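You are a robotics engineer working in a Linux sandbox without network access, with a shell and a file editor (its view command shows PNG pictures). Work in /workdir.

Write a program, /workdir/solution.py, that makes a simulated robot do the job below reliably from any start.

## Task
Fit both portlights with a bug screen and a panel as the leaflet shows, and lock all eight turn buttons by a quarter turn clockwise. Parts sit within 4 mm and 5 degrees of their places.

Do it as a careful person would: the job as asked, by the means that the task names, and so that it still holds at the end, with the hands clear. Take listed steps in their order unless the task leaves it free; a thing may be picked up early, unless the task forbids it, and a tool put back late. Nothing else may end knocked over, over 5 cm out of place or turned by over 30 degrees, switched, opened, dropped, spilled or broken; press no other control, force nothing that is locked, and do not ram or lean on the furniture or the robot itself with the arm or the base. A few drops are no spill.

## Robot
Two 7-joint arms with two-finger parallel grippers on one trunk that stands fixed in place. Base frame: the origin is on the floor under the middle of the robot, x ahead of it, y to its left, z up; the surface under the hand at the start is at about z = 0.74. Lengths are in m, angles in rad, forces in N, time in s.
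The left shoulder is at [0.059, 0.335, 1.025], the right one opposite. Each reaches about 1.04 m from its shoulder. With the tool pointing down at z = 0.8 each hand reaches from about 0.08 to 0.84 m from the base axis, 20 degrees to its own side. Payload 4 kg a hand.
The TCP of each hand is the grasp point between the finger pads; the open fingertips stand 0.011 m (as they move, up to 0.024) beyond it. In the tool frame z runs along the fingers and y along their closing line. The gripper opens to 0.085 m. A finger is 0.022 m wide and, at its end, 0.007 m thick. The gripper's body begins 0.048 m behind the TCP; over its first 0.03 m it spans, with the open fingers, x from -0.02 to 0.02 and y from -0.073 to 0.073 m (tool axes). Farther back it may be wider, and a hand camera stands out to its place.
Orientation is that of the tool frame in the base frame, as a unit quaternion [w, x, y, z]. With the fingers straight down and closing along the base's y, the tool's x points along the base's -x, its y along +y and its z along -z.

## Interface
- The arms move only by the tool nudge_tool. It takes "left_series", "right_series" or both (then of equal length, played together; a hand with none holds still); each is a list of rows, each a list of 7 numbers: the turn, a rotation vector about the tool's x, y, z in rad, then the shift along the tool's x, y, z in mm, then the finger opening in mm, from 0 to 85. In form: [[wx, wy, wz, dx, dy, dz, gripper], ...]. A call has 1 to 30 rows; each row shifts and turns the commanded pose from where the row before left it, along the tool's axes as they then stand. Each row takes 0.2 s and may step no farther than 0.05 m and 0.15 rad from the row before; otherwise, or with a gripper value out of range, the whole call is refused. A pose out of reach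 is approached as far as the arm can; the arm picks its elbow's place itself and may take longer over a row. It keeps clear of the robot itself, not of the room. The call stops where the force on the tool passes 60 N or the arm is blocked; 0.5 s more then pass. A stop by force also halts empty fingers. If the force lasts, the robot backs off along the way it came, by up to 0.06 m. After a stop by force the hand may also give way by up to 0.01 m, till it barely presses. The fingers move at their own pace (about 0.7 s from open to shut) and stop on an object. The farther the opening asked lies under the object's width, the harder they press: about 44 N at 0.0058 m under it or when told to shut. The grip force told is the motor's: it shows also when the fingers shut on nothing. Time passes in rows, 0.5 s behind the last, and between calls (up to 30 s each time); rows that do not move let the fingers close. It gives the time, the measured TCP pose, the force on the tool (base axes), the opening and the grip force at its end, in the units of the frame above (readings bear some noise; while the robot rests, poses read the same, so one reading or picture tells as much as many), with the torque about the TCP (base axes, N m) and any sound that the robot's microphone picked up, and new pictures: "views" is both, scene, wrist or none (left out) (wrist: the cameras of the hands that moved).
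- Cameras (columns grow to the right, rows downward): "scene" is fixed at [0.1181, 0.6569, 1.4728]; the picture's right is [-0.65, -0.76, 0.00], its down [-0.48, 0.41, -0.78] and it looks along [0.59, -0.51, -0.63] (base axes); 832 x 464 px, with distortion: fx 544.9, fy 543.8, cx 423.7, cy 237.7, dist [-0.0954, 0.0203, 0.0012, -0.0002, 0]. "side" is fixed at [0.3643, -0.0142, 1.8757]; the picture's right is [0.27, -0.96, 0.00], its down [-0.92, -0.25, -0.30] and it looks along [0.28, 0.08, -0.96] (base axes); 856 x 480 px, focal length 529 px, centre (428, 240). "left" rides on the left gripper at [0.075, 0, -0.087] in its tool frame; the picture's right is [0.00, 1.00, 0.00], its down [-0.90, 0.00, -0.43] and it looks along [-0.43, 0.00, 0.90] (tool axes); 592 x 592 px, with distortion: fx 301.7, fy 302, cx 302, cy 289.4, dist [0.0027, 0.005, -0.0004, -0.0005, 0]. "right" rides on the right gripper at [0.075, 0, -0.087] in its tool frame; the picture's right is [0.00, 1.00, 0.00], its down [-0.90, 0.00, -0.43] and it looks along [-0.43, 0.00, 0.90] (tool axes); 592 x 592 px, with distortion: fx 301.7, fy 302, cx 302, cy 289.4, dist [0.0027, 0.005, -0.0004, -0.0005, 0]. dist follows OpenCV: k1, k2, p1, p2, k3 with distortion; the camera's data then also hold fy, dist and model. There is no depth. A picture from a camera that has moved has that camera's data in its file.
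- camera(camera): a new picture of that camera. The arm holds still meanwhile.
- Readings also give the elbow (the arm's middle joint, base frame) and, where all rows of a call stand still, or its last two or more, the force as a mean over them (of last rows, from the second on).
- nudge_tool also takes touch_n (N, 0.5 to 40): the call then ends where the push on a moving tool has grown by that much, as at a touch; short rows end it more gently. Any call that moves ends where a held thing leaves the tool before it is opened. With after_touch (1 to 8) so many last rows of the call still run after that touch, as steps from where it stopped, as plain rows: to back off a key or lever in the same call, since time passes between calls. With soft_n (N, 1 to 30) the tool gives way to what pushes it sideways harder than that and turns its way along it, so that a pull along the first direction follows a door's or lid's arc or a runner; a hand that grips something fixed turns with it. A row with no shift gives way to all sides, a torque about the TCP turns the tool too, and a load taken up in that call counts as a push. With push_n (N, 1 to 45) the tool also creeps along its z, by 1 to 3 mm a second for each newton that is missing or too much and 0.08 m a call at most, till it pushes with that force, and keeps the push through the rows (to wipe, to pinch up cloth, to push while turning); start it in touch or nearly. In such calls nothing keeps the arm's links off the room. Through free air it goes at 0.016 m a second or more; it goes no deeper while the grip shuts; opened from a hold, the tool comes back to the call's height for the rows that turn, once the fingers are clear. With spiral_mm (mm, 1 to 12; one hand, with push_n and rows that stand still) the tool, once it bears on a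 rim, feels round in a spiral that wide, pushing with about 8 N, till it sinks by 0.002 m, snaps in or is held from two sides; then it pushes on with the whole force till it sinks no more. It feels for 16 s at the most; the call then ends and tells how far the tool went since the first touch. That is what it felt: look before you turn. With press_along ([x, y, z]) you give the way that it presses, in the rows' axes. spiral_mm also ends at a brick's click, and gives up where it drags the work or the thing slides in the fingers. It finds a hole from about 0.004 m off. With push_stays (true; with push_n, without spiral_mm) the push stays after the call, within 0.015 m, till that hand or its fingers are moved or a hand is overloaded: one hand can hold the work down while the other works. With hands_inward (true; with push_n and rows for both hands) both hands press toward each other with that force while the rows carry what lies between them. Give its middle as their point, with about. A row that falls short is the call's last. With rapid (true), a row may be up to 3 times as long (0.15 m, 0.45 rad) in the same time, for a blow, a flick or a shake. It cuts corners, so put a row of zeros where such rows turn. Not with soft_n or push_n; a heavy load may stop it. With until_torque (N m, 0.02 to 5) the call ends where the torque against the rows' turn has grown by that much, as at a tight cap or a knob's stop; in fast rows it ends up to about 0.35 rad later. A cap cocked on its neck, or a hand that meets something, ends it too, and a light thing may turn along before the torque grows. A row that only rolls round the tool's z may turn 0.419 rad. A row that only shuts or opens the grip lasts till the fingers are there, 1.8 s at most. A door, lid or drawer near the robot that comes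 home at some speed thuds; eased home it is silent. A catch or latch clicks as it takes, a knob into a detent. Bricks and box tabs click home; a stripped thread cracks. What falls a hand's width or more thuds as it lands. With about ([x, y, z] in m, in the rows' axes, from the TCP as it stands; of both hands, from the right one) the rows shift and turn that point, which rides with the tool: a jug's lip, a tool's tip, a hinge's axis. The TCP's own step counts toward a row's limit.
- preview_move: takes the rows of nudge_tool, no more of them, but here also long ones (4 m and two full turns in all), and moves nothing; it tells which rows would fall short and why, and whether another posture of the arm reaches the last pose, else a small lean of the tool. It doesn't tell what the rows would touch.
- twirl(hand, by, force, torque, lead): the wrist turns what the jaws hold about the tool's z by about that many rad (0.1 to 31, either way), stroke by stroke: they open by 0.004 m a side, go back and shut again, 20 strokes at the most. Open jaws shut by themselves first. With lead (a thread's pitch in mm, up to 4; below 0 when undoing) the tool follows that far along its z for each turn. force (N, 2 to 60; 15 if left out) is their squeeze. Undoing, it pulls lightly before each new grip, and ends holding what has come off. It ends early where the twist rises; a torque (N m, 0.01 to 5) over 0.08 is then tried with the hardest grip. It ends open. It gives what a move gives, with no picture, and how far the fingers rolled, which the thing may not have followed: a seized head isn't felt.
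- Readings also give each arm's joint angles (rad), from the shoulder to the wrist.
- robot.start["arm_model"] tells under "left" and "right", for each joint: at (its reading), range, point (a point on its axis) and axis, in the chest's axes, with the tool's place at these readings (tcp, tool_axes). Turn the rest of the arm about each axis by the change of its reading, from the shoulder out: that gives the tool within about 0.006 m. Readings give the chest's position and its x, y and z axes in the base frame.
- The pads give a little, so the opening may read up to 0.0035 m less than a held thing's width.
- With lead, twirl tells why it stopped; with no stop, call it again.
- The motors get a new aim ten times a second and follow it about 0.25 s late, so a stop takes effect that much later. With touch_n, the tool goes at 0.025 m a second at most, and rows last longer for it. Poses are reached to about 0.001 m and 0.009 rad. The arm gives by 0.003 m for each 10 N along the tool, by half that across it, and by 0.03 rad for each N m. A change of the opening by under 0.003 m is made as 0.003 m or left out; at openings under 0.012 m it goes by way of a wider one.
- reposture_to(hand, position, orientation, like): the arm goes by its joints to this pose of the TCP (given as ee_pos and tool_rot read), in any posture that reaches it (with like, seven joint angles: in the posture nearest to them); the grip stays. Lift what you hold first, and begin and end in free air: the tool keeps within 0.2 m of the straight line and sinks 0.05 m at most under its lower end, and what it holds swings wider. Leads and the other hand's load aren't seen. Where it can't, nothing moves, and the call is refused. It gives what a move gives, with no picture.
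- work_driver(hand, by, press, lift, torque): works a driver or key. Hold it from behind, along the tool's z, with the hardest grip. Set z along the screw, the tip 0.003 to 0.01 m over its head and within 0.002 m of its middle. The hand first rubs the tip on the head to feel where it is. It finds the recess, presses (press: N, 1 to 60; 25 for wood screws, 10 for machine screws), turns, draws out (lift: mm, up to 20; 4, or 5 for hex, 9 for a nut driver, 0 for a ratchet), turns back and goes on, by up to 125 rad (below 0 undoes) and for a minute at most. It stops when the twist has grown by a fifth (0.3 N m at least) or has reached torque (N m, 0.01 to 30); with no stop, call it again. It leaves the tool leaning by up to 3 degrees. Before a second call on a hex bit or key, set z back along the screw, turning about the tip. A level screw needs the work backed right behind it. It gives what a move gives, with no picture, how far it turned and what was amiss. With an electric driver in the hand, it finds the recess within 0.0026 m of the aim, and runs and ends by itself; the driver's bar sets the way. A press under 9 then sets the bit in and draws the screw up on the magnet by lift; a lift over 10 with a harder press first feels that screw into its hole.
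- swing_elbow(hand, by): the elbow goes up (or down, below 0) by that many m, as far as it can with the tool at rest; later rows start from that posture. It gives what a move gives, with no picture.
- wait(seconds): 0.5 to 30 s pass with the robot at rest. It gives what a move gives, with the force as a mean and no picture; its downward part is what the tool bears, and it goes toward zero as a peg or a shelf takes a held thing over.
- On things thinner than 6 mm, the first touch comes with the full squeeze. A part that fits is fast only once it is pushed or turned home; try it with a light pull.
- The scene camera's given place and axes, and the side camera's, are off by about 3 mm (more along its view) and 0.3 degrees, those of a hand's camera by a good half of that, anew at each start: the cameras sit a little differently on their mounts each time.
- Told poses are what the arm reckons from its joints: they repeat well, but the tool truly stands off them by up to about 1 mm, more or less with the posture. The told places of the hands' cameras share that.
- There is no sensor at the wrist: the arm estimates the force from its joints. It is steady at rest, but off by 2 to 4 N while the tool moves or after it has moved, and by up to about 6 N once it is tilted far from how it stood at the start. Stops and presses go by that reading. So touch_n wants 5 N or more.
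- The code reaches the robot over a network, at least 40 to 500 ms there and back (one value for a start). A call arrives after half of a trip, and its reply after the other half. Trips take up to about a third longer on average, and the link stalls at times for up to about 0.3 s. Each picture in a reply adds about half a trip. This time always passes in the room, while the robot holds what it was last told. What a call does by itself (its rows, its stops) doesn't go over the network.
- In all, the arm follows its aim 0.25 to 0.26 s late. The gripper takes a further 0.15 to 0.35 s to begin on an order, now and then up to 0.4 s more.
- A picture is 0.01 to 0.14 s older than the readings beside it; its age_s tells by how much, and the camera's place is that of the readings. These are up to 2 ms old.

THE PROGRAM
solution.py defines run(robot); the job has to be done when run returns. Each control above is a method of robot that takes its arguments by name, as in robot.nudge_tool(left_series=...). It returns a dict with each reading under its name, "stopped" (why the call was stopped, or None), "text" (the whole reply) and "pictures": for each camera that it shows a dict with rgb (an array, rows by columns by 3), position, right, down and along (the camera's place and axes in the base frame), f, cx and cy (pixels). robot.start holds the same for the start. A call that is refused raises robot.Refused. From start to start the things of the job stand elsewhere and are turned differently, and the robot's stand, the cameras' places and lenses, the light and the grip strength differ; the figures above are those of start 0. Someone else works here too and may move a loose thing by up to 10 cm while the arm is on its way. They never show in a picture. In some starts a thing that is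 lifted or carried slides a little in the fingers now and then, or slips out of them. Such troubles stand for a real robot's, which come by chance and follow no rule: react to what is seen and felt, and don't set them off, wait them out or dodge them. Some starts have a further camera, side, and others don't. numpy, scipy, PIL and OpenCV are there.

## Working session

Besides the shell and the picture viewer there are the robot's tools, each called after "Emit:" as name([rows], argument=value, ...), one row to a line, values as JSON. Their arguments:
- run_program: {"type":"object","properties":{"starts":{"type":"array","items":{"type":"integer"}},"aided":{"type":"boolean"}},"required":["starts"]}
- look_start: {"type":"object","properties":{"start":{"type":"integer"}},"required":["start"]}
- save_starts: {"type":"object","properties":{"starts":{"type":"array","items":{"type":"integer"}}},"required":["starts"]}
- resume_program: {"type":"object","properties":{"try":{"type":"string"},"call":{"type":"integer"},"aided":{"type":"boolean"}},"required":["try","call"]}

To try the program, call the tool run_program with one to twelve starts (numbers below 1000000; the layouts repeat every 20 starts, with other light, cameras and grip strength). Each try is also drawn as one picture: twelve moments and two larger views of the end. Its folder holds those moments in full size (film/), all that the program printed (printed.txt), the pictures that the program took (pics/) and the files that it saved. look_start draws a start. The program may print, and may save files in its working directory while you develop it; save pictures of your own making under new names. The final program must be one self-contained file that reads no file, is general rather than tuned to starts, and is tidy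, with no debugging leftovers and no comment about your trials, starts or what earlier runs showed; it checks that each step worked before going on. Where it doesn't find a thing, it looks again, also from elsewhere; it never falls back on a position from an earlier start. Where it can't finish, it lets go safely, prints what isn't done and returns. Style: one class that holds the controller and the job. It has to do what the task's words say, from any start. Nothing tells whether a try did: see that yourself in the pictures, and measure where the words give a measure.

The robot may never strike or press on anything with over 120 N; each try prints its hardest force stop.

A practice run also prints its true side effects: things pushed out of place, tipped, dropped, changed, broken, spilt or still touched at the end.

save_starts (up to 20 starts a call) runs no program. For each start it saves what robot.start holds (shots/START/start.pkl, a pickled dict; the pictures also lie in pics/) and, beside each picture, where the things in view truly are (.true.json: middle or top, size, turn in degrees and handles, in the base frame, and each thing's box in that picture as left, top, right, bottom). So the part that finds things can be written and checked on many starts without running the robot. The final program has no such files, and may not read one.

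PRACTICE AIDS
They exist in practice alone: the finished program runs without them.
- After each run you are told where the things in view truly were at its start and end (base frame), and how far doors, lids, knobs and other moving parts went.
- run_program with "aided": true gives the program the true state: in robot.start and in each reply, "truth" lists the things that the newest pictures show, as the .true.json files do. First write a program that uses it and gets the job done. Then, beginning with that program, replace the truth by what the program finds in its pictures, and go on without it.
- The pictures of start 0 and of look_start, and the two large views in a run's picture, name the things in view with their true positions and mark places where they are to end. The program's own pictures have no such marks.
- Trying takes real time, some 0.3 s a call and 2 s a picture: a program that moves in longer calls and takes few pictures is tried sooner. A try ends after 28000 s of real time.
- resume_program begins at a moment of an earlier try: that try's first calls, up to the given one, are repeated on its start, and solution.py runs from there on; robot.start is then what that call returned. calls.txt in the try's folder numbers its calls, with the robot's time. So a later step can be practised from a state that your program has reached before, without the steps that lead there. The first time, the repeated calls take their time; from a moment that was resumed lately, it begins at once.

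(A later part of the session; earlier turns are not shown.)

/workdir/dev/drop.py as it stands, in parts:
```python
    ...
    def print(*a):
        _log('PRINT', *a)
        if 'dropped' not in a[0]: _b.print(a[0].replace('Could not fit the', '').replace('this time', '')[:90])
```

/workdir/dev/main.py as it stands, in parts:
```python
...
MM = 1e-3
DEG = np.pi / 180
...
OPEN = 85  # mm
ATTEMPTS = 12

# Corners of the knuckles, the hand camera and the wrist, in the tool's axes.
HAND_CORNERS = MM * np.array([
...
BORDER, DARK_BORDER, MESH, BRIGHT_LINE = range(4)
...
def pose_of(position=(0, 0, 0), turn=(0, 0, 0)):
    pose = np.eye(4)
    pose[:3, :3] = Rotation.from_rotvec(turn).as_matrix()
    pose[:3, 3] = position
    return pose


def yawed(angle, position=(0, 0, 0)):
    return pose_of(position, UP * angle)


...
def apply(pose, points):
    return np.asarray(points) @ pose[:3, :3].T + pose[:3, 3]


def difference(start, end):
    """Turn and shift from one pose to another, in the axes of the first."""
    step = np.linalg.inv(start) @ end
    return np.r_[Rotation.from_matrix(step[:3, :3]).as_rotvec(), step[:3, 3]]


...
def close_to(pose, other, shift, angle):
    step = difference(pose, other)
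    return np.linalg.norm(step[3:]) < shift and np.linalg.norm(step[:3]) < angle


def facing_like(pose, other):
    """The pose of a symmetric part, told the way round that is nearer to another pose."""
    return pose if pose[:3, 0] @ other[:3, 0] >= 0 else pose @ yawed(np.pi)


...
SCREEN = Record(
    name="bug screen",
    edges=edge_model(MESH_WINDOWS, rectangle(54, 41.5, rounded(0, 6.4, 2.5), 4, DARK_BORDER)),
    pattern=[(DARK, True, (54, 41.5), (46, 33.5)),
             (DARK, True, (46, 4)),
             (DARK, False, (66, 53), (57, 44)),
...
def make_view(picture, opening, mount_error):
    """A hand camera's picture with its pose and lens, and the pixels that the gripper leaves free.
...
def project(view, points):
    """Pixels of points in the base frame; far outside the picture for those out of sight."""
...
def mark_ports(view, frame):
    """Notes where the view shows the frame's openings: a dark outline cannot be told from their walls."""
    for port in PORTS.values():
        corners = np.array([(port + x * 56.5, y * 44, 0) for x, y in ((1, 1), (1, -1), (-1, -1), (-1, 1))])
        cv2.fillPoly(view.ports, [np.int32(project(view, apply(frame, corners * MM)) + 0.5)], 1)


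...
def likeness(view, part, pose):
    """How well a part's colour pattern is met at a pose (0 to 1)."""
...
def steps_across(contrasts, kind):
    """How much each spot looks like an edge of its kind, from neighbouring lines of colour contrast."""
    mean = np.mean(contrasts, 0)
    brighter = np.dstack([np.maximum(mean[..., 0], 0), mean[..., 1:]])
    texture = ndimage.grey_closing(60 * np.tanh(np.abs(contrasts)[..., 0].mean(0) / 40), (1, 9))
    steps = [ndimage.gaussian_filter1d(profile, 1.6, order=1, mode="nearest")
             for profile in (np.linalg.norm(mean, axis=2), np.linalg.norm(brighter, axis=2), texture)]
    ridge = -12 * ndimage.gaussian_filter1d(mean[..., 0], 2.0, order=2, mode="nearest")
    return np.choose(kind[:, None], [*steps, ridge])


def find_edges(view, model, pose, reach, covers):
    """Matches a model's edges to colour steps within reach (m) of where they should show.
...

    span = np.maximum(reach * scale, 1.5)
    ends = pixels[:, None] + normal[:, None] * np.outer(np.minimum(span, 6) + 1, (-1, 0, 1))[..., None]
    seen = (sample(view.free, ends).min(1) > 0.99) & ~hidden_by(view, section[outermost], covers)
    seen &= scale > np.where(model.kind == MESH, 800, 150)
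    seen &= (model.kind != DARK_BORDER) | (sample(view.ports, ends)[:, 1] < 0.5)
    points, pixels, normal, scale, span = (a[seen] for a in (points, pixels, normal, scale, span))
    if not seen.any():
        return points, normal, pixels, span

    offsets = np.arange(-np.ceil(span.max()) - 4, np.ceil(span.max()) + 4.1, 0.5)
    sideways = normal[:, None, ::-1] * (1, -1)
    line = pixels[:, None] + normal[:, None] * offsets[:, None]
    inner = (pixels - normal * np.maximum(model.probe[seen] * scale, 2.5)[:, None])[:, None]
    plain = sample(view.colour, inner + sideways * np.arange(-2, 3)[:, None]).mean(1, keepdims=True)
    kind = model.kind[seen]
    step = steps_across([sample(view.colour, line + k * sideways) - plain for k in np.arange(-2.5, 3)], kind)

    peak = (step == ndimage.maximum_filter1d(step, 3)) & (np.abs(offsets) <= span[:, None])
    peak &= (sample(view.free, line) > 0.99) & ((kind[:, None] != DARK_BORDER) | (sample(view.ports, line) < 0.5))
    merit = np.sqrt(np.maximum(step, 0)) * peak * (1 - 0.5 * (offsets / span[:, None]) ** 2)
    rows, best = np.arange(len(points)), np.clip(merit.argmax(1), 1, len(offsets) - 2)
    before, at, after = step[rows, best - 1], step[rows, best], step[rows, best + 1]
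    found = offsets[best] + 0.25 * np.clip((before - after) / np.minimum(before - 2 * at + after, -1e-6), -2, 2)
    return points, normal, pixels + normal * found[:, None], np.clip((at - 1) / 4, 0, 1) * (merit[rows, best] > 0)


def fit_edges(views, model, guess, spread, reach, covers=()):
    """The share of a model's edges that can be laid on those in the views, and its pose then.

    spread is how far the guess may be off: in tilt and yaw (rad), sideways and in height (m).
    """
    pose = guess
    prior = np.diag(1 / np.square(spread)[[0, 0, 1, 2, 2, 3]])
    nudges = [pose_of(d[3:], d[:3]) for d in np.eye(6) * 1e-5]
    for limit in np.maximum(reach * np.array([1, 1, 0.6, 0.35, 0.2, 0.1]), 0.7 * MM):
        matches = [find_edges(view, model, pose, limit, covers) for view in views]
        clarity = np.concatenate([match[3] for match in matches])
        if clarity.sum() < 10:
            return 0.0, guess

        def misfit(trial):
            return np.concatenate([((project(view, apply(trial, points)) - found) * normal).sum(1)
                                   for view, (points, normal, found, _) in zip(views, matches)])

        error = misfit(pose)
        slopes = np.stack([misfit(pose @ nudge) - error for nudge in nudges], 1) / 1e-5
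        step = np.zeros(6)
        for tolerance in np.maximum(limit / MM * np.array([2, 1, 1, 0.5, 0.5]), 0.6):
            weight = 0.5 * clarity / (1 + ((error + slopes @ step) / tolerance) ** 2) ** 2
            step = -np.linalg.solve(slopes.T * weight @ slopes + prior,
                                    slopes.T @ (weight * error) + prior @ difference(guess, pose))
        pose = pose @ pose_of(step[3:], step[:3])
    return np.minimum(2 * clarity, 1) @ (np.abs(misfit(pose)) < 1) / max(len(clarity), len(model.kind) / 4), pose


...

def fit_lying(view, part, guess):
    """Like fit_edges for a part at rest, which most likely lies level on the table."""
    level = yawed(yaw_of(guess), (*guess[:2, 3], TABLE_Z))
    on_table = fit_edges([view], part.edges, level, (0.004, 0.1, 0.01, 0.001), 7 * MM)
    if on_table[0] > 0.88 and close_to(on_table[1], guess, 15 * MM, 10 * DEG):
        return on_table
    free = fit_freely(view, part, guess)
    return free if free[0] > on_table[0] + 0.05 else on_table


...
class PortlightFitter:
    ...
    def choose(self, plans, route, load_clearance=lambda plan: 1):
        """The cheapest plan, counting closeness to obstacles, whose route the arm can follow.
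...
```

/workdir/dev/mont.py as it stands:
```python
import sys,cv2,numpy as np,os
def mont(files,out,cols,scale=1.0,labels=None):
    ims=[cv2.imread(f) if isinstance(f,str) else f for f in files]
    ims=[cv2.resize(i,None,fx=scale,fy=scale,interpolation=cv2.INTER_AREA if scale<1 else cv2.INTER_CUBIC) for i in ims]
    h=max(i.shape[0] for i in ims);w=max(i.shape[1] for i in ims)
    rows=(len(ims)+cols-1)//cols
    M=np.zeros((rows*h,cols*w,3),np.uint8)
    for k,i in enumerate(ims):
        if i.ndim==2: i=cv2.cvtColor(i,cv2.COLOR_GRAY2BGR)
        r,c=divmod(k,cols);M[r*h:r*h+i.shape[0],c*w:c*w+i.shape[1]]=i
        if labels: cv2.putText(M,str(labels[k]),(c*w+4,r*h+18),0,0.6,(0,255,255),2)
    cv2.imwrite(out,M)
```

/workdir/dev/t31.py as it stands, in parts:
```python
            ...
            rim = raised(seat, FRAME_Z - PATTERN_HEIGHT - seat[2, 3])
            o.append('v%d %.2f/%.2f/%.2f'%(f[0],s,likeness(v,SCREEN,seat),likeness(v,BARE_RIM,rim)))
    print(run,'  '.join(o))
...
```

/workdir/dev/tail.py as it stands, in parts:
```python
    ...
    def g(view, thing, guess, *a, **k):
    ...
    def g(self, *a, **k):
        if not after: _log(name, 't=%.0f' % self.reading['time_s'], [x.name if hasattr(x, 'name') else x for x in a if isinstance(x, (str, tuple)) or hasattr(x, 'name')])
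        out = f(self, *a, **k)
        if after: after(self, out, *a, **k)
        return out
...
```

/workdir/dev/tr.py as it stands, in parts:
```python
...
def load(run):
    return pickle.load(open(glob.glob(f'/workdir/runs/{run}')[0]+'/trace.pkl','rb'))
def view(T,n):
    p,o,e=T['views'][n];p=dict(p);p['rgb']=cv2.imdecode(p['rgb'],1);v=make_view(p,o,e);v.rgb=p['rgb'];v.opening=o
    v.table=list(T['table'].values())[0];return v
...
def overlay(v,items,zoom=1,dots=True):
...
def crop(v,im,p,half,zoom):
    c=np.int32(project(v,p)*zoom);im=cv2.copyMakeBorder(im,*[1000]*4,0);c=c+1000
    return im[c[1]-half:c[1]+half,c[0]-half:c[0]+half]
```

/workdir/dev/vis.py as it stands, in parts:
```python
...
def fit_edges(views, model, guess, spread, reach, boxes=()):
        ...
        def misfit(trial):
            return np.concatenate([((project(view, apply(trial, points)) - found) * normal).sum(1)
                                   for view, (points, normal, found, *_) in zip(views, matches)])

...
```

Emit:
run_program(starts=[10,11,17,24])

```text
start 10: the program ran to its end; ended at 559 s after 268 calls; force stops 0; side effects: none; picture: runs/014_start10/film.png
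truly, at the start (base frame, m): bug screen middle [0.848, 0.276, 0.75], turned 75.0 degrees; blue window panel middle [0.635, -0.326, 0.753], turned 174.0 degrees; bug screen middle [0.829, -0.378, 0.75], turned -84.0 degrees; beige shade panel middle [0.637, 0.348, 0.753], turned 177.0 degrees; sixth portlight turn button middle [0.599, -0.18, 0.782], turned to 0.0 degrees (shut 0.0, open 90.0); fifth portlight turn button middle [0.599, -0.08, 0.782], turned to 0.0 degrees (shut 0.0, open 90.0); eighth portlight turn button middle [0.721, -0.18, 0.782], turned to 0.0 degrees (shut 0.0, open 90.0); seventh portlight turn button middle [0.721, -0.08, 0.782], turned to 0.0 degrees (shut 0.0, open 90.0); first portlight turn button middle [0.599, 0.22, 0.782], turned to 0.0 degrees (shut 0.0, open 90.0); second portlight turn button middle [0.599, 0.12, 0.782], turned to 0.0 degrees (shut 0.0, open 90.0); third portlight turn button middle [0.721, 0.22, 0.782], turned to 0.0 degrees (shut 0.0, open 90.0); fourth portlight turn button middle [0.721, 0.12, 0.782], turned to 0.0 degrees (shut 0.0, open 90.0)
truly, at the end (base frame, m): bug screen middle [0.661, 0.169, 0.757], turned -90.0 degrees; blue window panel middle [0.661, 0.17, 0.783], turned 90.0 degrees; bug screen middle [0.66, -0.13, 0.757], turned -90.0 degrees; beige shade panel middle [0.66, -0.13, 0.783], turned -90.0 degrees; white kit box left lid wing middle [0.607, -0.728, 0.741], turned to 0.0 degrees (shut 90.0, open 0.0); white kit box lid flap middle [0.71, -0.646, 0.741], turned to 0.0 degrees (shut 90.0, open 0.0)
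truly, parts that move: sixth portlight turn button turns from 0 (shut) to 90 (open) degrees: 0 at the start, 0 to 0 on the way, 0 at the end; fifth portlight turn button turns from 0 (shut) to 90 (open) degrees: 0 at the start, 0 to 0 on the way, 0 at the end; eighth portlight turn button turns from 0 (shut) to 90 (open) degrees: 0 at the start, 0 to 0 on the way, 0 at the end; seventh portlight turn button turns from 0 (shut) to 90 (open) degrees: 0 at the start, 0 to 0 on the way, 0 at the end; first portlight turn button turns from 0 (shut) to 90 (open) degrees: 0 at the start, 0 to 0 on the way, 0 at the end; second portlight turn button turns from 0 (shut) to 90 (open) degrees: 0 at the start, 0 to 0.1 on the way, 0 at the end; third portlight turn button turns from 0 (shut) to 90 (open) degrees: 0 at the start, 0 to 0 on the way, 0 at the end; fourth portlight turn button turns from 0 (shut) to 90 (open) degrees: 0 at the start, 0 to 0 on the way, 0 at the end
All done.

start 11: the program ran to its end; ended at 589 s after 276 calls; force stops 0; side effects: none; picture: runs/014_start11/film.png
truly, at the start (base frame, m): bug screen middle [0.934, 0.316, 0.75], turned 105.0 degrees; blue window panel middle [0.65, -0.406, 0.753], turned -61.0 degrees; bug screen middle [0.823, -0.368, 0.75], turned 84.0 degrees; beige shade panel middle [0.723, 0.311, 0.753], turned -93.0 degrees; sixth portlight turn button middle [0.599, -0.23, 0.782], turned to 0.0 degrees (shut 0.0, open 90.0); first portlight turn button middle [0.599, 0.17, 0.782], turned to 0.0 degrees (shut 0.0, open 90.0); second portlight turn button middle [0.599, 0.07, 0.782], turned to 0.0 degrees (shut 0.0, open 90.0); fifth portlight turn button middle [0.599, -0.13, 0.782], turned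 to 0.0 degrees (shut 0.0, open 90.0); eighth portlight turn button middle [0.721, -0.23, 0.782], turned to 0.0 degrees (shut 0.0, open 90.0); third portlight turn button middle [0.721, 0.17, 0.782], turned to 0.0 degrees (shut 0.0, open 90.0); seventh portlight turn button middle [0.721, -0.13, 0.782], turned to 0.0 degrees (shut 0.0, open 90.0); fourth portlight turn button middle [0.721, 0.07, 0.782], turned to 0.0 degrees (shut 0.0, open 90.0)
truly, at the end (base frame, m): bug screen middle [0.661, 0.119, 0.757], turned -90.0 degrees; blue window panel middle [0.66, 0.119, 0.783], turned 90.0 degrees; bug screen middle [0.66, -0.18, 0.757], turned -90.0 degrees; beige shade panel middle [0.661, -0.179, 0.783], turned -90.0 degrees; white kit box left lid wing middle [0.607, -0.778, 0.741], turned to 0.0 degrees (shut 90.0, open 0.0); sixth portlight turn button middle [0.599, -0.23, 0.782], turned to 0.0 degrees (shut 0.0, open 90.0)
truly, parts that move: sixth portlight turn button turns from 0 (shut) to 90 (open) degrees: 0 at the start, 0 to 0 on the way, 0 at the end; first portlight turn button turns from 0 (shut) to 90 (open) degrees: 0 at the start, 0 to 0 on the way, -0 at the end; second portlight turn button turns from 0 (shut) to 90 (open) degrees: 0 at the start, 0 to 0 on the way, 0 at the end; fifth portlight turn button turns from 0 (shut) to 90 (open) degrees: 0 at the start, 0 to 0 on the way, 0 at the end; eighth portlight turn button turns from 0 (shut) to 90 (open) degrees: 0 at the start, 0 to 0 on the way, 0 at the end; third portlight turn button turns from 0 (shut) to 90 (open) degrees: 0 at the start, 0 to 0 on the way, 0 at the end; seventh portlight turn button turns from 0 (shut) to 90 (open) degrees: 0 at the start, 0 to 0 on the way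, 0 at the end; fourth portlight turn button turns from 0 (shut) to 90 (open) degrees: 0 at the start, 0 to 0 on the way, 0 at the end
All done.

start 17: the program ran to its end; ended at 607 s after 272 calls; force stops 0; side effects: none; picture: runs/014_start17/film.png
truly, at the start (base frame, m): bug screen middle [0.896, 0.446, 0.75], turned 53.0 degrees; blue window panel middle [0.617, -0.313, 0.753], turned 106.0 degrees; bug screen middle [0.899, -0.335, 0.75], turned -129.0 degrees; beige shade panel middle [0.648, 0.409, 0.753], turned 77.0 degrees; sixth portlight turn button middle [0.599, -0.13, 0.782], turned to 0.0 degrees (shut 0.0, open 90.0); fifth portlight turn button middle [0.599, -0.03, 0.782], turned to 0.0 degrees (shut 0.0, open 90.0); first portlight turn button middle [0.599, 0.27, 0.782], turned to 0.0 degrees (shut 0.0, open 90.0); eighth portlight turn button middle [0.721, -0.13, 0.782], turned to 0.0 degrees (shut 0.0, open 90.0); second portlight turn button middle [0.599, 0.17, 0.782], turned to 0.0 degrees (shut 0.0, open 90.0); seventh portlight turn button middle [0.721, -0.03, 0.782], turned to 0.0 degrees (shut 0.0, open 90.0); third portlight turn button middle [0.721, 0.27, 0.782], turned to 0.0 degrees (shut 0.0, open 90.0); fourth portlight turn button middle [0.721, 0.17, 0.782], turned to 0.0 degrees (shut 0.0, open 90.0)
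truly, at the end (base frame, m): bug screen middle [0.66, 0.22, 0.757], turned 90.0 degrees; blue window panel middle [0.66, 0.219, 0.783], turned -89.0 degrees; bug screen middle [0.661, -0.079, 0.757], turned 90.0 degrees; beige shade panel middle [0.66, -0.079, 0.783], turned 90.0 degrees; white kit box left lid wing middle [0.607, -0.678, 0.741], turned to 0.0 degrees (shut 90.0, open 0.0); first portlight turn button middle [0.599, 0.27, 0.782], turned to 0.0 degrees (shut 0.0, open 90.0); white kit box lid flap middle [0.71, -0.596, 0.741], turned to 0.0 degrees (shut 90.0, open 0.0); white kit box left back ear middle [0.596, -0.771, 0.741], turned to 0.0 degrees (shut 90.0, open 0.0)
truly, parts that move: sixth portlight turn button turns from 0 (shut) to 90 (open) degrees: 0 at the start, 0 to 0 on the way, 0 at the end; fifth portlight turn button turns from 0 (shut) to 90 (open) degrees: 0 at the start, 0 to 0 on the way, 0 at the end; first portlight turn button turns from 0 (shut) to 90 (open) degrees: 0 at the start, 0 to 0 on the way, 0 at the end; eighth portlight turn button turns from 0 (shut) to 90 (open) degrees: 0 at the start, 0 to 0 on the way, 0 at the end; second portlight turn button turns from 0 (shut) to 90 (open) degrees: 0 at the start, 0 to 0 on the way, 0 at the end; seventh portlight turn button turns from 0 (shut) to 90 (open) degrees: 0 at the start, 0 to 0 on the way, 0 at the end; third portlight turn button turns from 0 (shut) to 90 (open) degrees: 0 at the start, 0 to 0 on the way, 0 at the end; fourth portlight turn button turns from 0 (shut) to 90 (open) degrees: 0 at the start, 0 to 0 on the way, 0 at the end
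 right bug screen : the bug screen is no longer where it was.
All done.

start 24: the program ran to its end; ended at 524 s after 158 calls; force stops 0; side effects: none; picture: runs/014_start24/film.png
truly, at the start (base frame, m): bug screen middle [0.886, 0.374, 0.75], turned 107.0 degrees; blue window panel middle [0.621, -0.353, 0.753], turned 83.0 degrees; bug screen middle [0.834, -0.275, 0.75], turned -62.0 degrees; beige shade panel middle [0.663, 0.424, 0.753], turned -137.0 degrees; first portlight turn button middle [0.599, 0.27, 0.782], turned to 0.0 degrees (shut 0.0, open 90.0); sixth portlight turn button middle [0.599, -0.13, 0.782], turned to 0.0 degrees (shut 0.0, open 90.0); fifth portlight turn button middle [0.599, -0.03, 0.782], turned to 0.0 degrees (shut 0.0, open 90.0); second portlight turn button middle [0.599, 0.17, 0.782], turned to 0.0 degrees (shut 0.0, open 90.0); third portlight turn button middle [0.721, 0.27, 0.782], turned to 0.0 degrees (shut 0.0, open 90.0); eighth portlight turn button middle [0.721, -0.13, 0.782], turned to 0.0 degrees (shut 0.0, open 90.0); seventh portlight turn button middle [0.721, -0.03, 0.782], turned to 0.0 degrees (shut 0.0, open 90.0); fourth portlight turn button middle [0.721, 0.17, 0.782], turned to 0.0 degrees (shut 0.0, open 90.0)
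truly, at the end (base frame, m): bug screen middle [0.66, 0.251, 0.773], turned 90.0 degrees; blue window panel middle [0.621, -0.353, 0.753], turned 83.0 degrees; bug screen middle [0.659, 0.15, 0.781], turned -92.0 degrees; beige shade panel middle [0.663, 0.424, 0.753], turned -137.0 degrees; white kit box left lid wing middle [0.607, -0.678, 0.741], turned to 0.0 degrees (shut 90.0, open 0.0); first portlight turn button middle [0.599, 0.27, 0.782], turned to 0.0 degrees (shut 0.0, open 90.0); white kit box lid flap middle [0.71, -0.596, 0.741], turned to 0.0 degrees (shut 90.0, open 0.0); white kit box left back ear middle [0.596, -0.771, 0.741], turned to 0.0 degrees (shut 90.0, open 0.0)
truly, parts that move: first portlight turn button turns from 0 (shut) to 90 (open) degrees: 0 at the start, 0 to 0 on the way, 0 at the end; sixth portlight turn button turns from 0 (shut) to 90 (open) degrees: 0 at the start, 0 to 0 on the way, 0 at the end; fifth portlight turn button turns from 0 (shut) to 90 (open) degrees: 0 at the start, 0 to 0 on the way, 0 at the end; second portlight turn button turns from 0 (shut) to 90 (open) degrees: 0 at the start, 0 to 0 on the way, 0 at the end; third portlight turn button turns from 0 (shut) to 90 (open) degrees: 0 at the start, 0 to 0 on the way, 0 at the end; eighth portlight turn button turns from 0 (shut) to 90 (open) degrees: 0 at the start, 0 to 0 on the way, 0 at the end; seventh portlight turn button turns from 0 (shut) to 90 (open) degrees: 0 at the start, 0 to 0 on the way, 0 at the end; fourth portlight turn button turns from 0 (shut) to 90 (open) degrees: 0 at the start, 0 to 0 on the way, 0 at the end
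 left bug screen : the bug screen is no longer where it was.
 left bug screen : the bug screen is no longer where it was.
 left bug screen : the bug screen is no longer where it was.
 left bug screen : the bug screen is no longer where it was.
 left bug screen : the bug screen is no longer where it was.
 left bug screen : the bug screen is no longer where it was.
 left bug screen : the bug screen is no longer where it was.
 left bug screen : the bug screen is no longer where it was.
 left bug screen : the bug screen is no longer where it was.
 left bug screen : the bug screen is no longer where it was.
Not done: fit the left bug screen; fit the right bug screen; fit the blue window panel; lo
```

```bash
cd /workdir/dev; grep -E "DROP|detect|fit_lying|seated|PRINT|PLAN" ../runs/014_start24/log.txt | cut -c1-170 | head -60; cat > t32.py <<'E'
from tr import *
T=load('014_start24');ims=[]
for f in T['fits']:
    if f[1]=='fit_lying':
        v=view(T,f[0]);mark_ports(v,T['frame'])
        im=crop(v,overlay(v,[(SCREEN,f[4][1])],1.5),f[3][:3,3],170,1.5);cv2.putText(im,'v%d %.2f'%(f[0],f[4][0]),(5,20),0,0.6,(0,255,255),2);ims.append(im)
ims=ims[2:14]
while len(ims)<12: ims.append(ims[0]*0)
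cv2.imwrite('m1.png',np.vstack([np.hstack(ims[i:i+4]) for i in (0,4,8)]))
E
python t32.py
```

```text
    detect v0 bug screen ['(837.3 -272.7 739.3 | 0.1 -0.0 118.0)', '(886.4 373.6 739.4 | 0.1 -0.0 106.5)']
    detect v0 blue window panel ['(623.2 -351.2 739.2 | 0.0 -0.0 83.3)']
    detect v0 beige shade panel ['(662.8 422.8 740.0 | 0.0 0.0 43.5)']
    detect v8 bug screen ['(836.2 -273.2 739.3 | 0.1 -0.0 118.0)', '(887.8 374.8 739.4 | 0.1 -0.0 106.9)']
  PLAN left cost 3.8 lean 0.40 heading 17 36 (660.9 220.3 746.4 | 0.0 0.0 89.9) slew -0 gap 35 47
    fit_lying v10 bug s 0.62 (886.9 374.5 739.6 | 0.0 -0.0 107.1) d [-0.1  0.   0.2  0.   1.   0.3]
    fit_lying v11 bug s 0.80 (887.1 374.7 739.9 | 0.0 0.0 107.1) d [ 0.   0.   0.   0.1 -0.2  0.3]
DROP (654.0 295.4 868.0 | -179.2 -22.7 8.1)
PRINT Could not fit the left bug screen this time: dropped.
    detect v13 bug screen ['(836.6 -273.2 739.3 | 0.1 -0.0 118.0)', '(658.9 326.7 765.6 | -1.2 24.1 89.9)']
  PLAN left cost 0.3 lean 0.20 heading 90 14 (660.9 220.3 746.4 | 0.0 0.0 89.9) slew 0 gap 116 123
    fit_lying v15 bug s 0.61 (660.2 327.3 764.6 | 3.3 21.6 90.3) d [ 4.4 -2.5  0.4  1.  -1.3 -0.7]
    fit_lying v16 bug s 0.63 (660.1 327.3 762.9 | 1.8 21.8 90.1) d [-1.5  0.2 -0.2  0.6 -0.1 -1.6]
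DROP (660.9 264.5 869.2 | -179.1 -11.8 90.3)
PRINT Could not fit the left bug screen this time: dropped.
    detect v18 bug screen ['(839.1 -278.9 734.3 | 0.4 -0.6 118.1)', '(654.0 241.3 785.2 | 3.7 -6.8 91.7)']
  PLAN left cost 0.6 lean 0.20 heading -88 14 (660.9 220.3 746.4 | 0.0 0.0 -90.1) slew -0 gap 116 115
    seated v20 bug s False 0.45 0.20
    fit_lying v20 bug s 0.54 (656.5 240.7 794.1 | 1.3 -7.1 90.3) d [-2.6 -0.4 -1.3  0.4 -1.9  9.1]
    detect v20 bug screen []
PRINT Could not fit the left bug screen this time: the bug screen is no longer where it was.
    detect v21 bug screen ['(839.4 -279.0 734.5 | 0.1 -0.8 118.6)', '(653.9 239.9 787.4 | 3.3 -6.7 91.8)']
  PLAN left cost 1.0 lean 0.40 heading 92 14 (660.9 220.3 746.4 | 0.0 0.0 89.9) slew 0 gap 114 123
    seated v23 bug s False 0.37 0.20
    fit_lying v23 bug s 0.67 (659.7 255.8 761.3 | 0.9 -22.4 89.9) d [ -2.8 -15.8  -1.2  12.6  -7.9 -27.4]
  PLAN left cost 1.3 lean 0.40 heading 90 14 (660.9 220.3 746.4 | 0.0 0.0 89.9) slew 0 gap 111 123
    seated v24 bug s False 0.35 0.21
    fit_lying v24 bug s 0.43 (659.8 255.9 761.2 | 0.9 -22.1 90.1) d [ 0.   0.4  0.2  0.1 -0.1 -0.1]
    detect v24 bug screen []
PRINT Could not fit the left bug screen this time: the bug screen is no longer where it was.
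    detect v25 bug screen ['(835.7 -274.5 739.3 | 0.1 -0.1 118.2)']
  PLAN right cost 7.3 lean 0.30 heading 28 36 (660.6 70.3 769.9 | 0.0 0.0 89.9) slew -0 gap 87 67
    fit_lying v27 bug s 0.73 (834.3 -273.9 739.1 | 0.0 0.0 118.1) d [-0.   0.1 -0.2  1.2  1.  -0.2]
    fit_lying v28 bug s 0.83 (834.2 -273.9 739.6 | 0.0 0.0 118.0) d [-0.   0.  -0.   0.1  0.1  0.5]
    fit_lying v32 bug s 0.63 (662.1 70.9 770.2 | -0.4 -0.2 89.8) d [-0.1 -0.2 -0.1  0.2  0.1 -0.5]
  PLAN left cost 1.4 lean 0.30 heading -80 14 (660.9 220.3 746.4 | 0.0 0.0 89.9) slew 10 gap 115 123
    fit_lying v33 bug s 0.66 (662.5 70.2 770.6 | 0.0 -0.4 90.0) d [ 0.4 -0.2  0.2 -0.8 -0.3  0.5]
    fit_lying v34 bug s 0.00 (662.5 70.2 740.0 | 0.0 0.0 90.0) d [ -0.    0.4  -0.   -0.2  -0.  -30.6]
PRINT Could not fit the left bug screen this time: the bug screen is no longer where it was.
    detect v35 bug screen ['(672.1 149.4 726.7 | 5.5 14.1 1.5)']
  PLAN left cost 1.7 lean 0.50 heading -10 14 (660.9 220.3 746.4 | 0.0 0.0 89.9) slew -10 gap 113 93
    fit_lying v37 bug s 0.37 (665.9 134.0 753.0 | 1.6 5.3 -2.2) d [ -3.4  -9.   -3.1 -12.8 -12.8  25.2]
    detect v37 bug screen []
PRINT Could not fit the left bug screen this time: the bug screen is no longer where it was.
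    detect v38 bug screen ['(660.7 146.7 767.5 | -0.4 -3.3 89.0)', '(660.2 250.6 773.6 | 0.1 -0.4 90.0)']
  PLAN left cost 1.1 lean 0.40 heading -100 14 (660.9 220.3 746.4 | 0.0 0.0 -90.1) slew -10 gap 114 110
    seated v40 bug s False 0.12 0.02
    fit_lying v40 bug s 0.55 (660.3 255.3 761.6 | 0.6 -21.0 90.4) d [  0.5 -20.6   0.5   4.7  -0.  -12. ]
    detect v40 bug screen []
PRINT Could not fit the left bug screen this time: the bug screen is no longer where it was.
    detect v41 bug screen ['(660.8 148.5 766.3 | 0.3 1.6 88.4)', '(659.8 250.3 773.5 | 0.2 -0.5 90.0)']
  PLAN left cost 1.0 lean 0.40 heading 90 14 (660.9 220.3 746.4 | 0.0 0.0 -90.1) slew 0 gap 114 111
    seated v43 bug s False 0.28 0.02
    fit_lying v43 bug s 0.56 (659.7 256.5 759.1 | 0.7 -22.3 89.6) d [  0.4 -21.8  -0.2   6.1  -0.  -14.4]
    detect v43 bug screen []
PRINT Could not fit the left bug screen this time: the bug screen is no longer where it was.
    detect v44 bug screen []
    detect v46 bug screen ['(657.0 249.6 775.1 | 1.4 -5.3 91.0)']
  PLAN left cost 1.4 lean 0.00 heading 101 14 (660.9 220.3 746.4 | 0.0 0.0 89.9) slew 10 gap 117 120
    seated v48 bug s False 0.18 0.01
```

View /workdir/dev/m1.png

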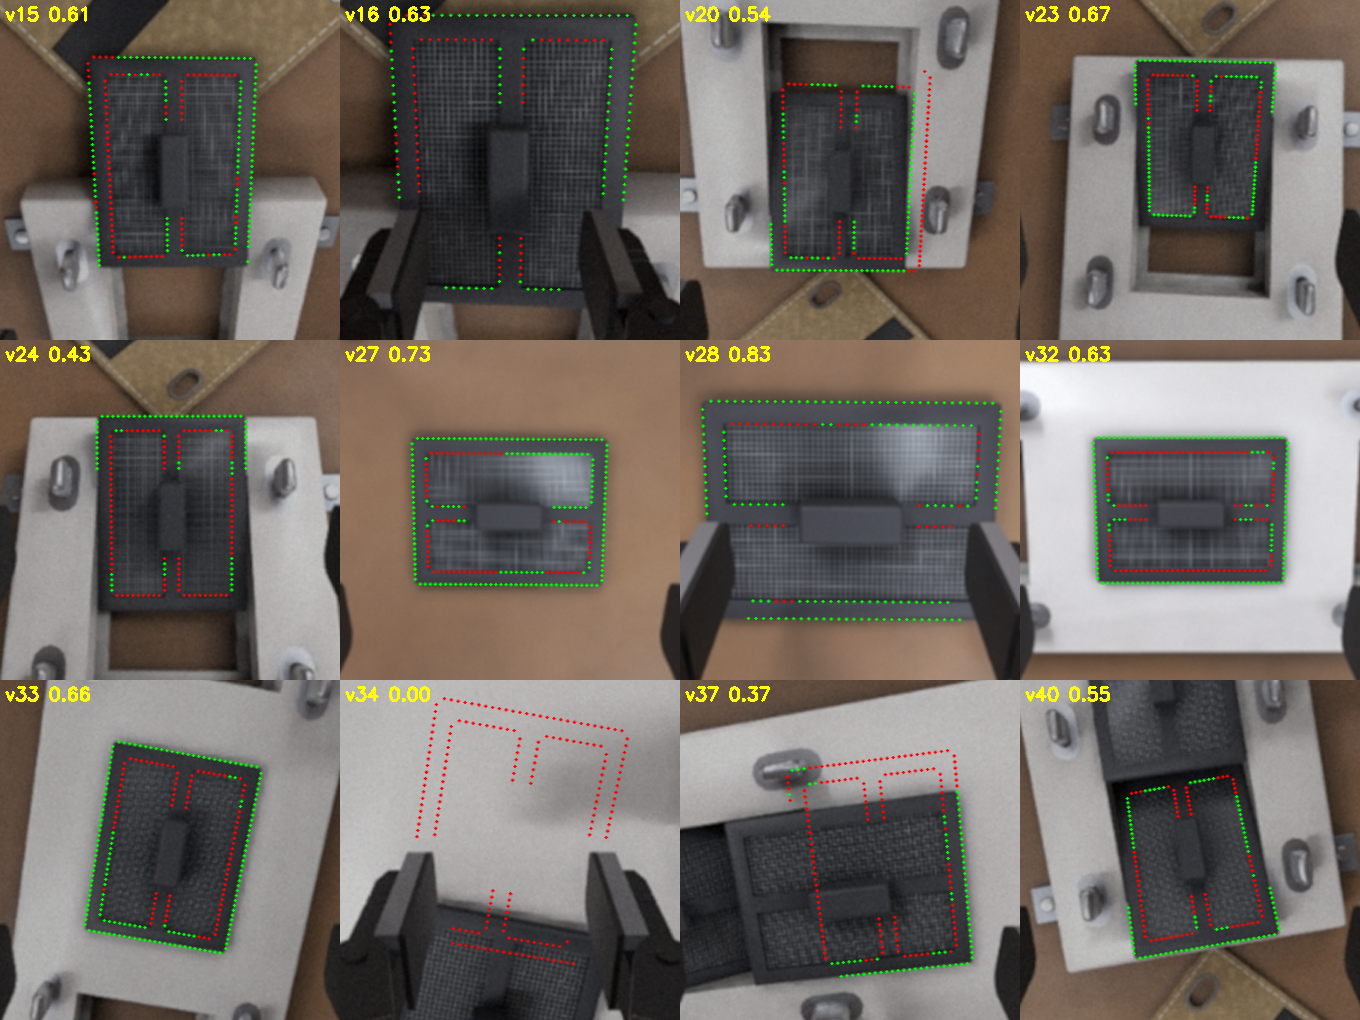

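```bash
cd /workdir/dev; cat mkset.py; cat > t33.py <<'E'
from tr import *
T=load('014_start24')
F={f[0]:f for f in T['fits'] if f[1] in('fit_lying','fit_freely')}
ims=[]
for n in (10,24,33,16,32,23):
    v=view(T,n);mark_ports(v,T['frame']);p=F[n][4][1]
    m=SCREEN.edges;mm=Record(**{k:a[m.kind==MESH] for k,a in vars(m).items()})
    pts,nr,fo,cl=find_edges(v,mm,p,1.5*MM,())
    e=((project(v,apply(p,pts))-fo)*nr).sum(1)
    print(n,len(cl),'clar pct',np.percentile(cl,[10,25,50,75,90]).round(2),'err pct',np.percentile(e,[10,25,50,75,90]).round(1),'table',T['table'])
    im=crop(v,cv2.resize(np.uint8(np.clip(v.rgb[...,::-1]*2.2,0,255)),None,fx=2.5,fy=2.5,interpolation=cv2.INTER_CUBIC),p[:3,3],240,2.5);ims.append(im)
cv2.imwrite('m1.png',np.vstack([np.hstack(ims[:3]),np.hstack(ims[3:])]))
E
python t33.py
```

```text
from tr import *
import sys
S=[]
for run in sys.argv[1:]:
    T=load(run);last=-9
    for n,fn,name,g,(s,p) in T['fits']:
        if 'bug screen'!=name: 
            if fn in('fit_lying','fit_freely') and s>0.9 and abs(p[2,3]-0.775)>0.015: S.append((run,n,name,'held' if fn=='fit_freely' else 'rest',p,T['views'][n]))
            continue
        if fn=='fit_lying' and s>0.95 and abs(p[2,3]-0.74)<0.003: S.append((run,n,name,'rest',p,T['views'][n]))
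        if fn=='fit_freely':
            v=view(T,n)
            if n>last+1 and p[2,3]>0.79: ref=np.linalg.inv(v.pose)@p;k=0;S.append((run,n,name,'held',p,T['views'][n]))
            elif k<3 and (run,n) not in [('009_start0',22),('009_start0',23)]: k+=1;S.append((run,n,name,'port',v.pose@ref,T['views'][n]))
            last=n
pickle.dump(S,open('set.pkl','wb'));print(len(S))
10 124 clar pct [0.   0.   0.05 0.42 0.74] err pct [-1.1  0.3  0.9  5.   5. ] table {'left': array([ 80.13, -58.43,  -1.6 ], dtype=float32), 'right': array([119.78, -57.82,  -1.4 ], dtype=float32)}
24 124 clar pct [0.   0.   0.03 0.26 0.47] err pct [-1.1 -0.4  0.5  1.6  5. ] table {'left': array([ 80.13, -58.43,  -1.6 ], dtype=float32), 'right': array([119.78, -57.82,  -1.4 ], dtype=float32)}
33 124 clar pct [0.   0.   0.08 0.41 0.66] err pct [-1.1 -0.8  0.   0.7  1. ] table {'left': array([ 80.13, -58.43,  -1.6 ], dtype=float32), 'right': array([119.78, -57.82,  -1.4 ], dtype=float32)}
16 94 clar pct [0.   0.01 0.25 1.   1.  ] err pct [-1.9 -0.5 -0.1  0.3  1.8] table {'left': array([ 80.13, -58.43,  -1.6 ], dtype=float32), 'right': array([119.78, -57.82,  -1.4 ], dtype=float32)}
32 124 clar pct [0.   0.05 0.17 0.4  0.62] err pct [-1.5 -1.   0.   0.7  1.3] table {'left': array([ 80.13, -58.43,  -1.6 ], dtype=float32), 'right': array([119.78, -57.82,  -1.4 ], dtype=float32)}
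23 124 clar pct [0.   0.08 0.33 0.6  1.  ] err pct [-1.  -0.6 -0.1  0.4  1.2] table {'left': array([ 80.13, -58.43,  -1.6 ], dtype=float32), 'right': array([119.78, -57.82,  -1.4 ], dtype=float32)}
```

View /workdir/dev/m1.png

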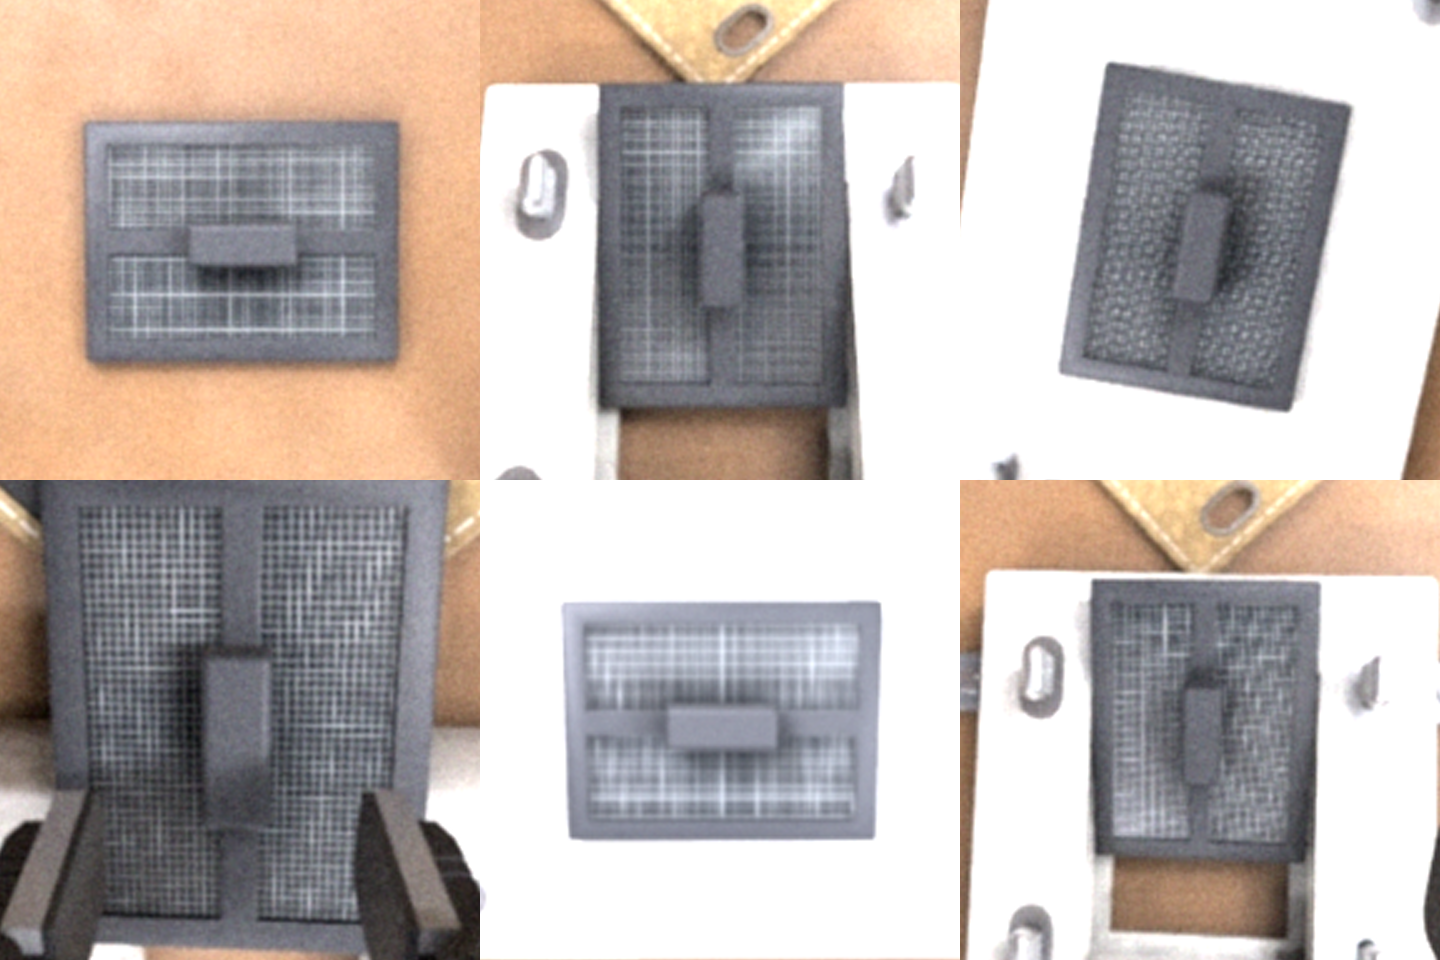

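```bash
cd /workdir/dev; cat > mk2.py <<'E'
from tr import *
import glob,os
S=[]
def tab(T,v):
    # which hand: compare focal length with the first two views
    f=[T['views'][i][0]['f'] for i in (0,1)]
    return T['table'][['left','right'][int(abs(v.focal[0]-f[1])<abs(v.focal[0]-f[0]))]]
for d in sorted(glob.glob('/workdir/runs/01[0-4]_*')):
    run=os.path.basename(d);T=load(run)
    F=[f for f in T['fits'] if f[1] in('fit_lying','fit_freely') and f[2]=='bug screen']
    for a,b,c in zip(F,F[1:],F[2:]):
        if a[1]==b[1]=='fit_lying' and c[1]=='fit_freely' and b[0]==a[0]+1 and c[0]==b[0]+1 and close_to(a[4][1],b[4][1],0.004,0.1):
            p=b[4][1];kind='table' if abs(p[2,3]-0.74)<0.002 else 'odd'
            for f,k,q in((a,kind,p),(b,kind+'_close',p),(c,'held',c[4][1])):
                S.append((run,f[0],k,q,f[3],T['views'][f[0]],tab(T,view(T,f[0])),T['frame']))
    if run=='014_start24':
        p=[f for f in F if f[0]==23][0][4][1]
        for f in F:
            if f[0] in(20,23,24,40,43,48): S.append((run,f[0],'hard',facing_like(p,f[3]),f[3],T['views'][f[0]],tab(T,view(T,f[0])),T['frame']))
    if run=='012_start7':
        for f in F:
            if f[0] in(33,36,42,45): S.append((run,f[0],'hard',facing_like(yawed(np.pi/2,(0.6605,-0.191 if f[0]<40 else -0.188,0.755))@pose_of(turn=(0,16*DEG,0)),f[3]),f[3],T['views'][f[0]],tab(T,view(T,f[0])),T['frame']))
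pickle.dump(S,open('set2.pkl','wb'))
import collections;print(collections.Counter(s[2] for s in S))
print(sorted({int(s[6][0]) for s in S}))
E
python mk2.py
```

```text
Counter({'held': 69, 'table': 47, 'table_close': 47, 'odd': 22, 'odd_close': 22, 'hard': 10})
[80, 102, 109, 112, 113, 117, 118, 119, 120, 127, 129, 132, 134, 135, 148, 149]
```

```bash
cd /workdir/dev; python - <<'E'
s=open('main.py').read()
def rep(a,b):
    global s
    assert s.count(a)==1,(a,s.count(a))
    s=s.replace(a,b)
rep("ATTEMPTS = 12\n","ATTEMPTS = 12\nSENS,FLOOR,WIDE=1,1,3\n")
rep("return np.choose(kind[:, None], [*steps, ridge])","return np.choose(kind[:, None], [steps[0],steps[1],steps[2]*SENS, ridge])")
rep("        return points, normal, pixels, span\n","        return points, normal, pixels, span, span\n")
rep("* (merit[rows, best] > 0)\n","* (merit[rows, best] > 0), np.where(kind==MESH,FLOOR,1)\n")
rep("(points, normal, found, _) in zip","(points, normal, found, *_) in zip")
rep("    return np.minimum(2 * clarity, 1) @ (np.abs(misfit(pose)) < 1) / max(len(clarity), len(model.kind) / 4), pose",
"    w=np.minimum(2 * clarity, 1);fl=np.concatenate([m[4] for m in matches])\n    return w @ (np.abs(misfit(pose)) < 1) / max(np.maximum(w,fl).sum(), len(model.kind) / 4), pose")
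open('exp.py','w').write(s)
E
cat > t34.py <<'E'
import sys,pickle,time
import exp
from exp import *
U=np.array((57.3,57.3,57.3,1e3,1e3,1e3))
S=pickle.load(open('set2.pkl','rb'))
def mk(s,deg,norm):
    run,n,kind,p,g,(pic,o,e),tab,frame=s
    pic=dict(pic);rgb=np.float32(cv2.imdecode(pic['rgb'],1));tab=tab.copy()
    if deg and tab[0]>90:
        k=75/tab[0];rgb=cv2.GaussianBlur(rgb,(0,0),0.8)*k+np.random.default_rng(n).normal(size=rgb.shape)*2;tab[0]*=k
    pic['rgb']=np.clip(rgb,0,255);v=make_view(pic,o,e);mark_ports(v,frame)
    if norm: v.colour[...,0]*=norm/tab[0];tab[0]=norm
    v.table=tab;return v
def test(sel,deg,norm):
    R={};rng=np.random.default_rng(0)
    for s in sel:
        v=mk(s,deg,norm);kind,p,g=s[2:5]
        for r in range(3 if kind=='hard' else 1):
            d=rng.normal(size=6)*(0.02,0.02,0.02,0.002,0.002,0.002)*(r>0)
            sh,q=(fit_freely if kind=='held' else fit_lying)(v,SCREEN,g@pose_of(d[3:],d[:3]));e=np.abs(difference(facing_like(p,q),q)*U)
            R.setdefault(kind,[]).append(((e<(7,7,3,3,3,5)).all(),sh,likeness(v,SCREEN,q)))
    out=[]
    for k,r in R.items():
        r=np.array(r);ok=r[:,0]>0
        out.append('%s %d/%d %.2f/%.2f bad %.2f'%(k,ok.sum(),len(r),r[ok,1].min() if ok.any() else 0,np.median(r[ok,1]) if ok.any() else 0,r[~ok,1].max() if (~ok).any() else 0))
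    return ' | '.join(out)
if __name__=='__main__':
    sel=[s for s in S if s[2]=='hard']+[s for s in S if s[2]=='odd']+[s for s in S if s[2]=='table'][::4]
    deg=int(sys.argv[1])
    for norm,exp.SENS,exp.FLOOR in ((0,1,1),(120,1,1),(120,1.5,1),(120,1,0.4),(120,1.5,0.5),(120,2.2,1)):
        print(deg,norm,exp.SENS,exp.FLOOR,test(sel,deg,norm),flush=True)
E
export OMP_NUM_THREADS=1 OPENBLAS_NUM_THREADS=1; (timeout 560 python t34.py 0 > o0.txt 2>&1 &); timeout 560 python t34.py 1 > o1.txt 2>&1; sleep 5; cat o0.txt o1.txt
```

```text
0 0 1 1 hard 20/30 0.43/0.55 bad 0.67 | odd 22/22 0.58/0.74 bad 0.00 | table 12/12 0.79/0.87 bad 0.00
0 120 1 1 hard 20/30 0.50/0.63 bad 0.69 | odd 22/22 0.59/0.75 bad 0.00 | table 12/12 0.80/0.87 bad 0.00
0 120 1.5 1 hard 20/30 0.60/0.70 bad 0.79 | odd 22/22 0.65/0.79 bad 0.00 | table 12/12 0.83/0.89 bad 0.00
0 120 1 0.4 hard 20/30 0.70/0.79 bad 0.86 | odd 22/22 0.75/0.88 bad 0.00 | table 12/12 0.89/0.92 bad 0.00
0 120 1.5 0.5 hard 20/30 0.73/0.79 bad 0.88 | odd 22/22 0.74/0.87 bad 0.00 | table 12/12 0.88/0.92 bad 0.00
0 120 2.2 1 hard 20/30 0.64/0.74 bad 0.84 | odd 22/22 0.68/0.82 bad 0.00 | table 12/12 0.84/0.90 bad 0.00
1 0 1 1 hard 14/30 0.43/0.55 bad 0.54 | odd 18/22 0.35/0.57 bad 0.42 | table 12/12 0.61/0.75 bad 0.00
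1 120 1 1 hard 17/30 0.44/0.62 bad 0.56 | odd 19/22 0.46/0.64 bad 0.54 | table 12/12 0.67/0.79 bad 0.00
1 120 1.5 1 hard 17/30 0.57/0.67 bad 0.61 | odd 19/22 0.54/0.68 bad 0.61 | table 12/12 0.74/0.83 bad 0.00
1 120 1 0.4 hard 16/30 0.69/0.77 bad 0.72 | odd 19/22 0.66/0.80 bad 0.77 | table 12/12 0.83/0.89 bad 0.00
1 120 1.5 0.5 hard 16/30 0.73/0.77 bad 0.73 | odd 19/22 0.67/0.79 bad 0.75 | table 12/12 0.84/0.88 bad 0.00
1 120 2.2 1 hard 17/30 0.64/0.70 bad 0.64 | odd 20/22 0.59/0.72 bad 0.67 | table 12/12 0.78/0.85 bad 0.00
```

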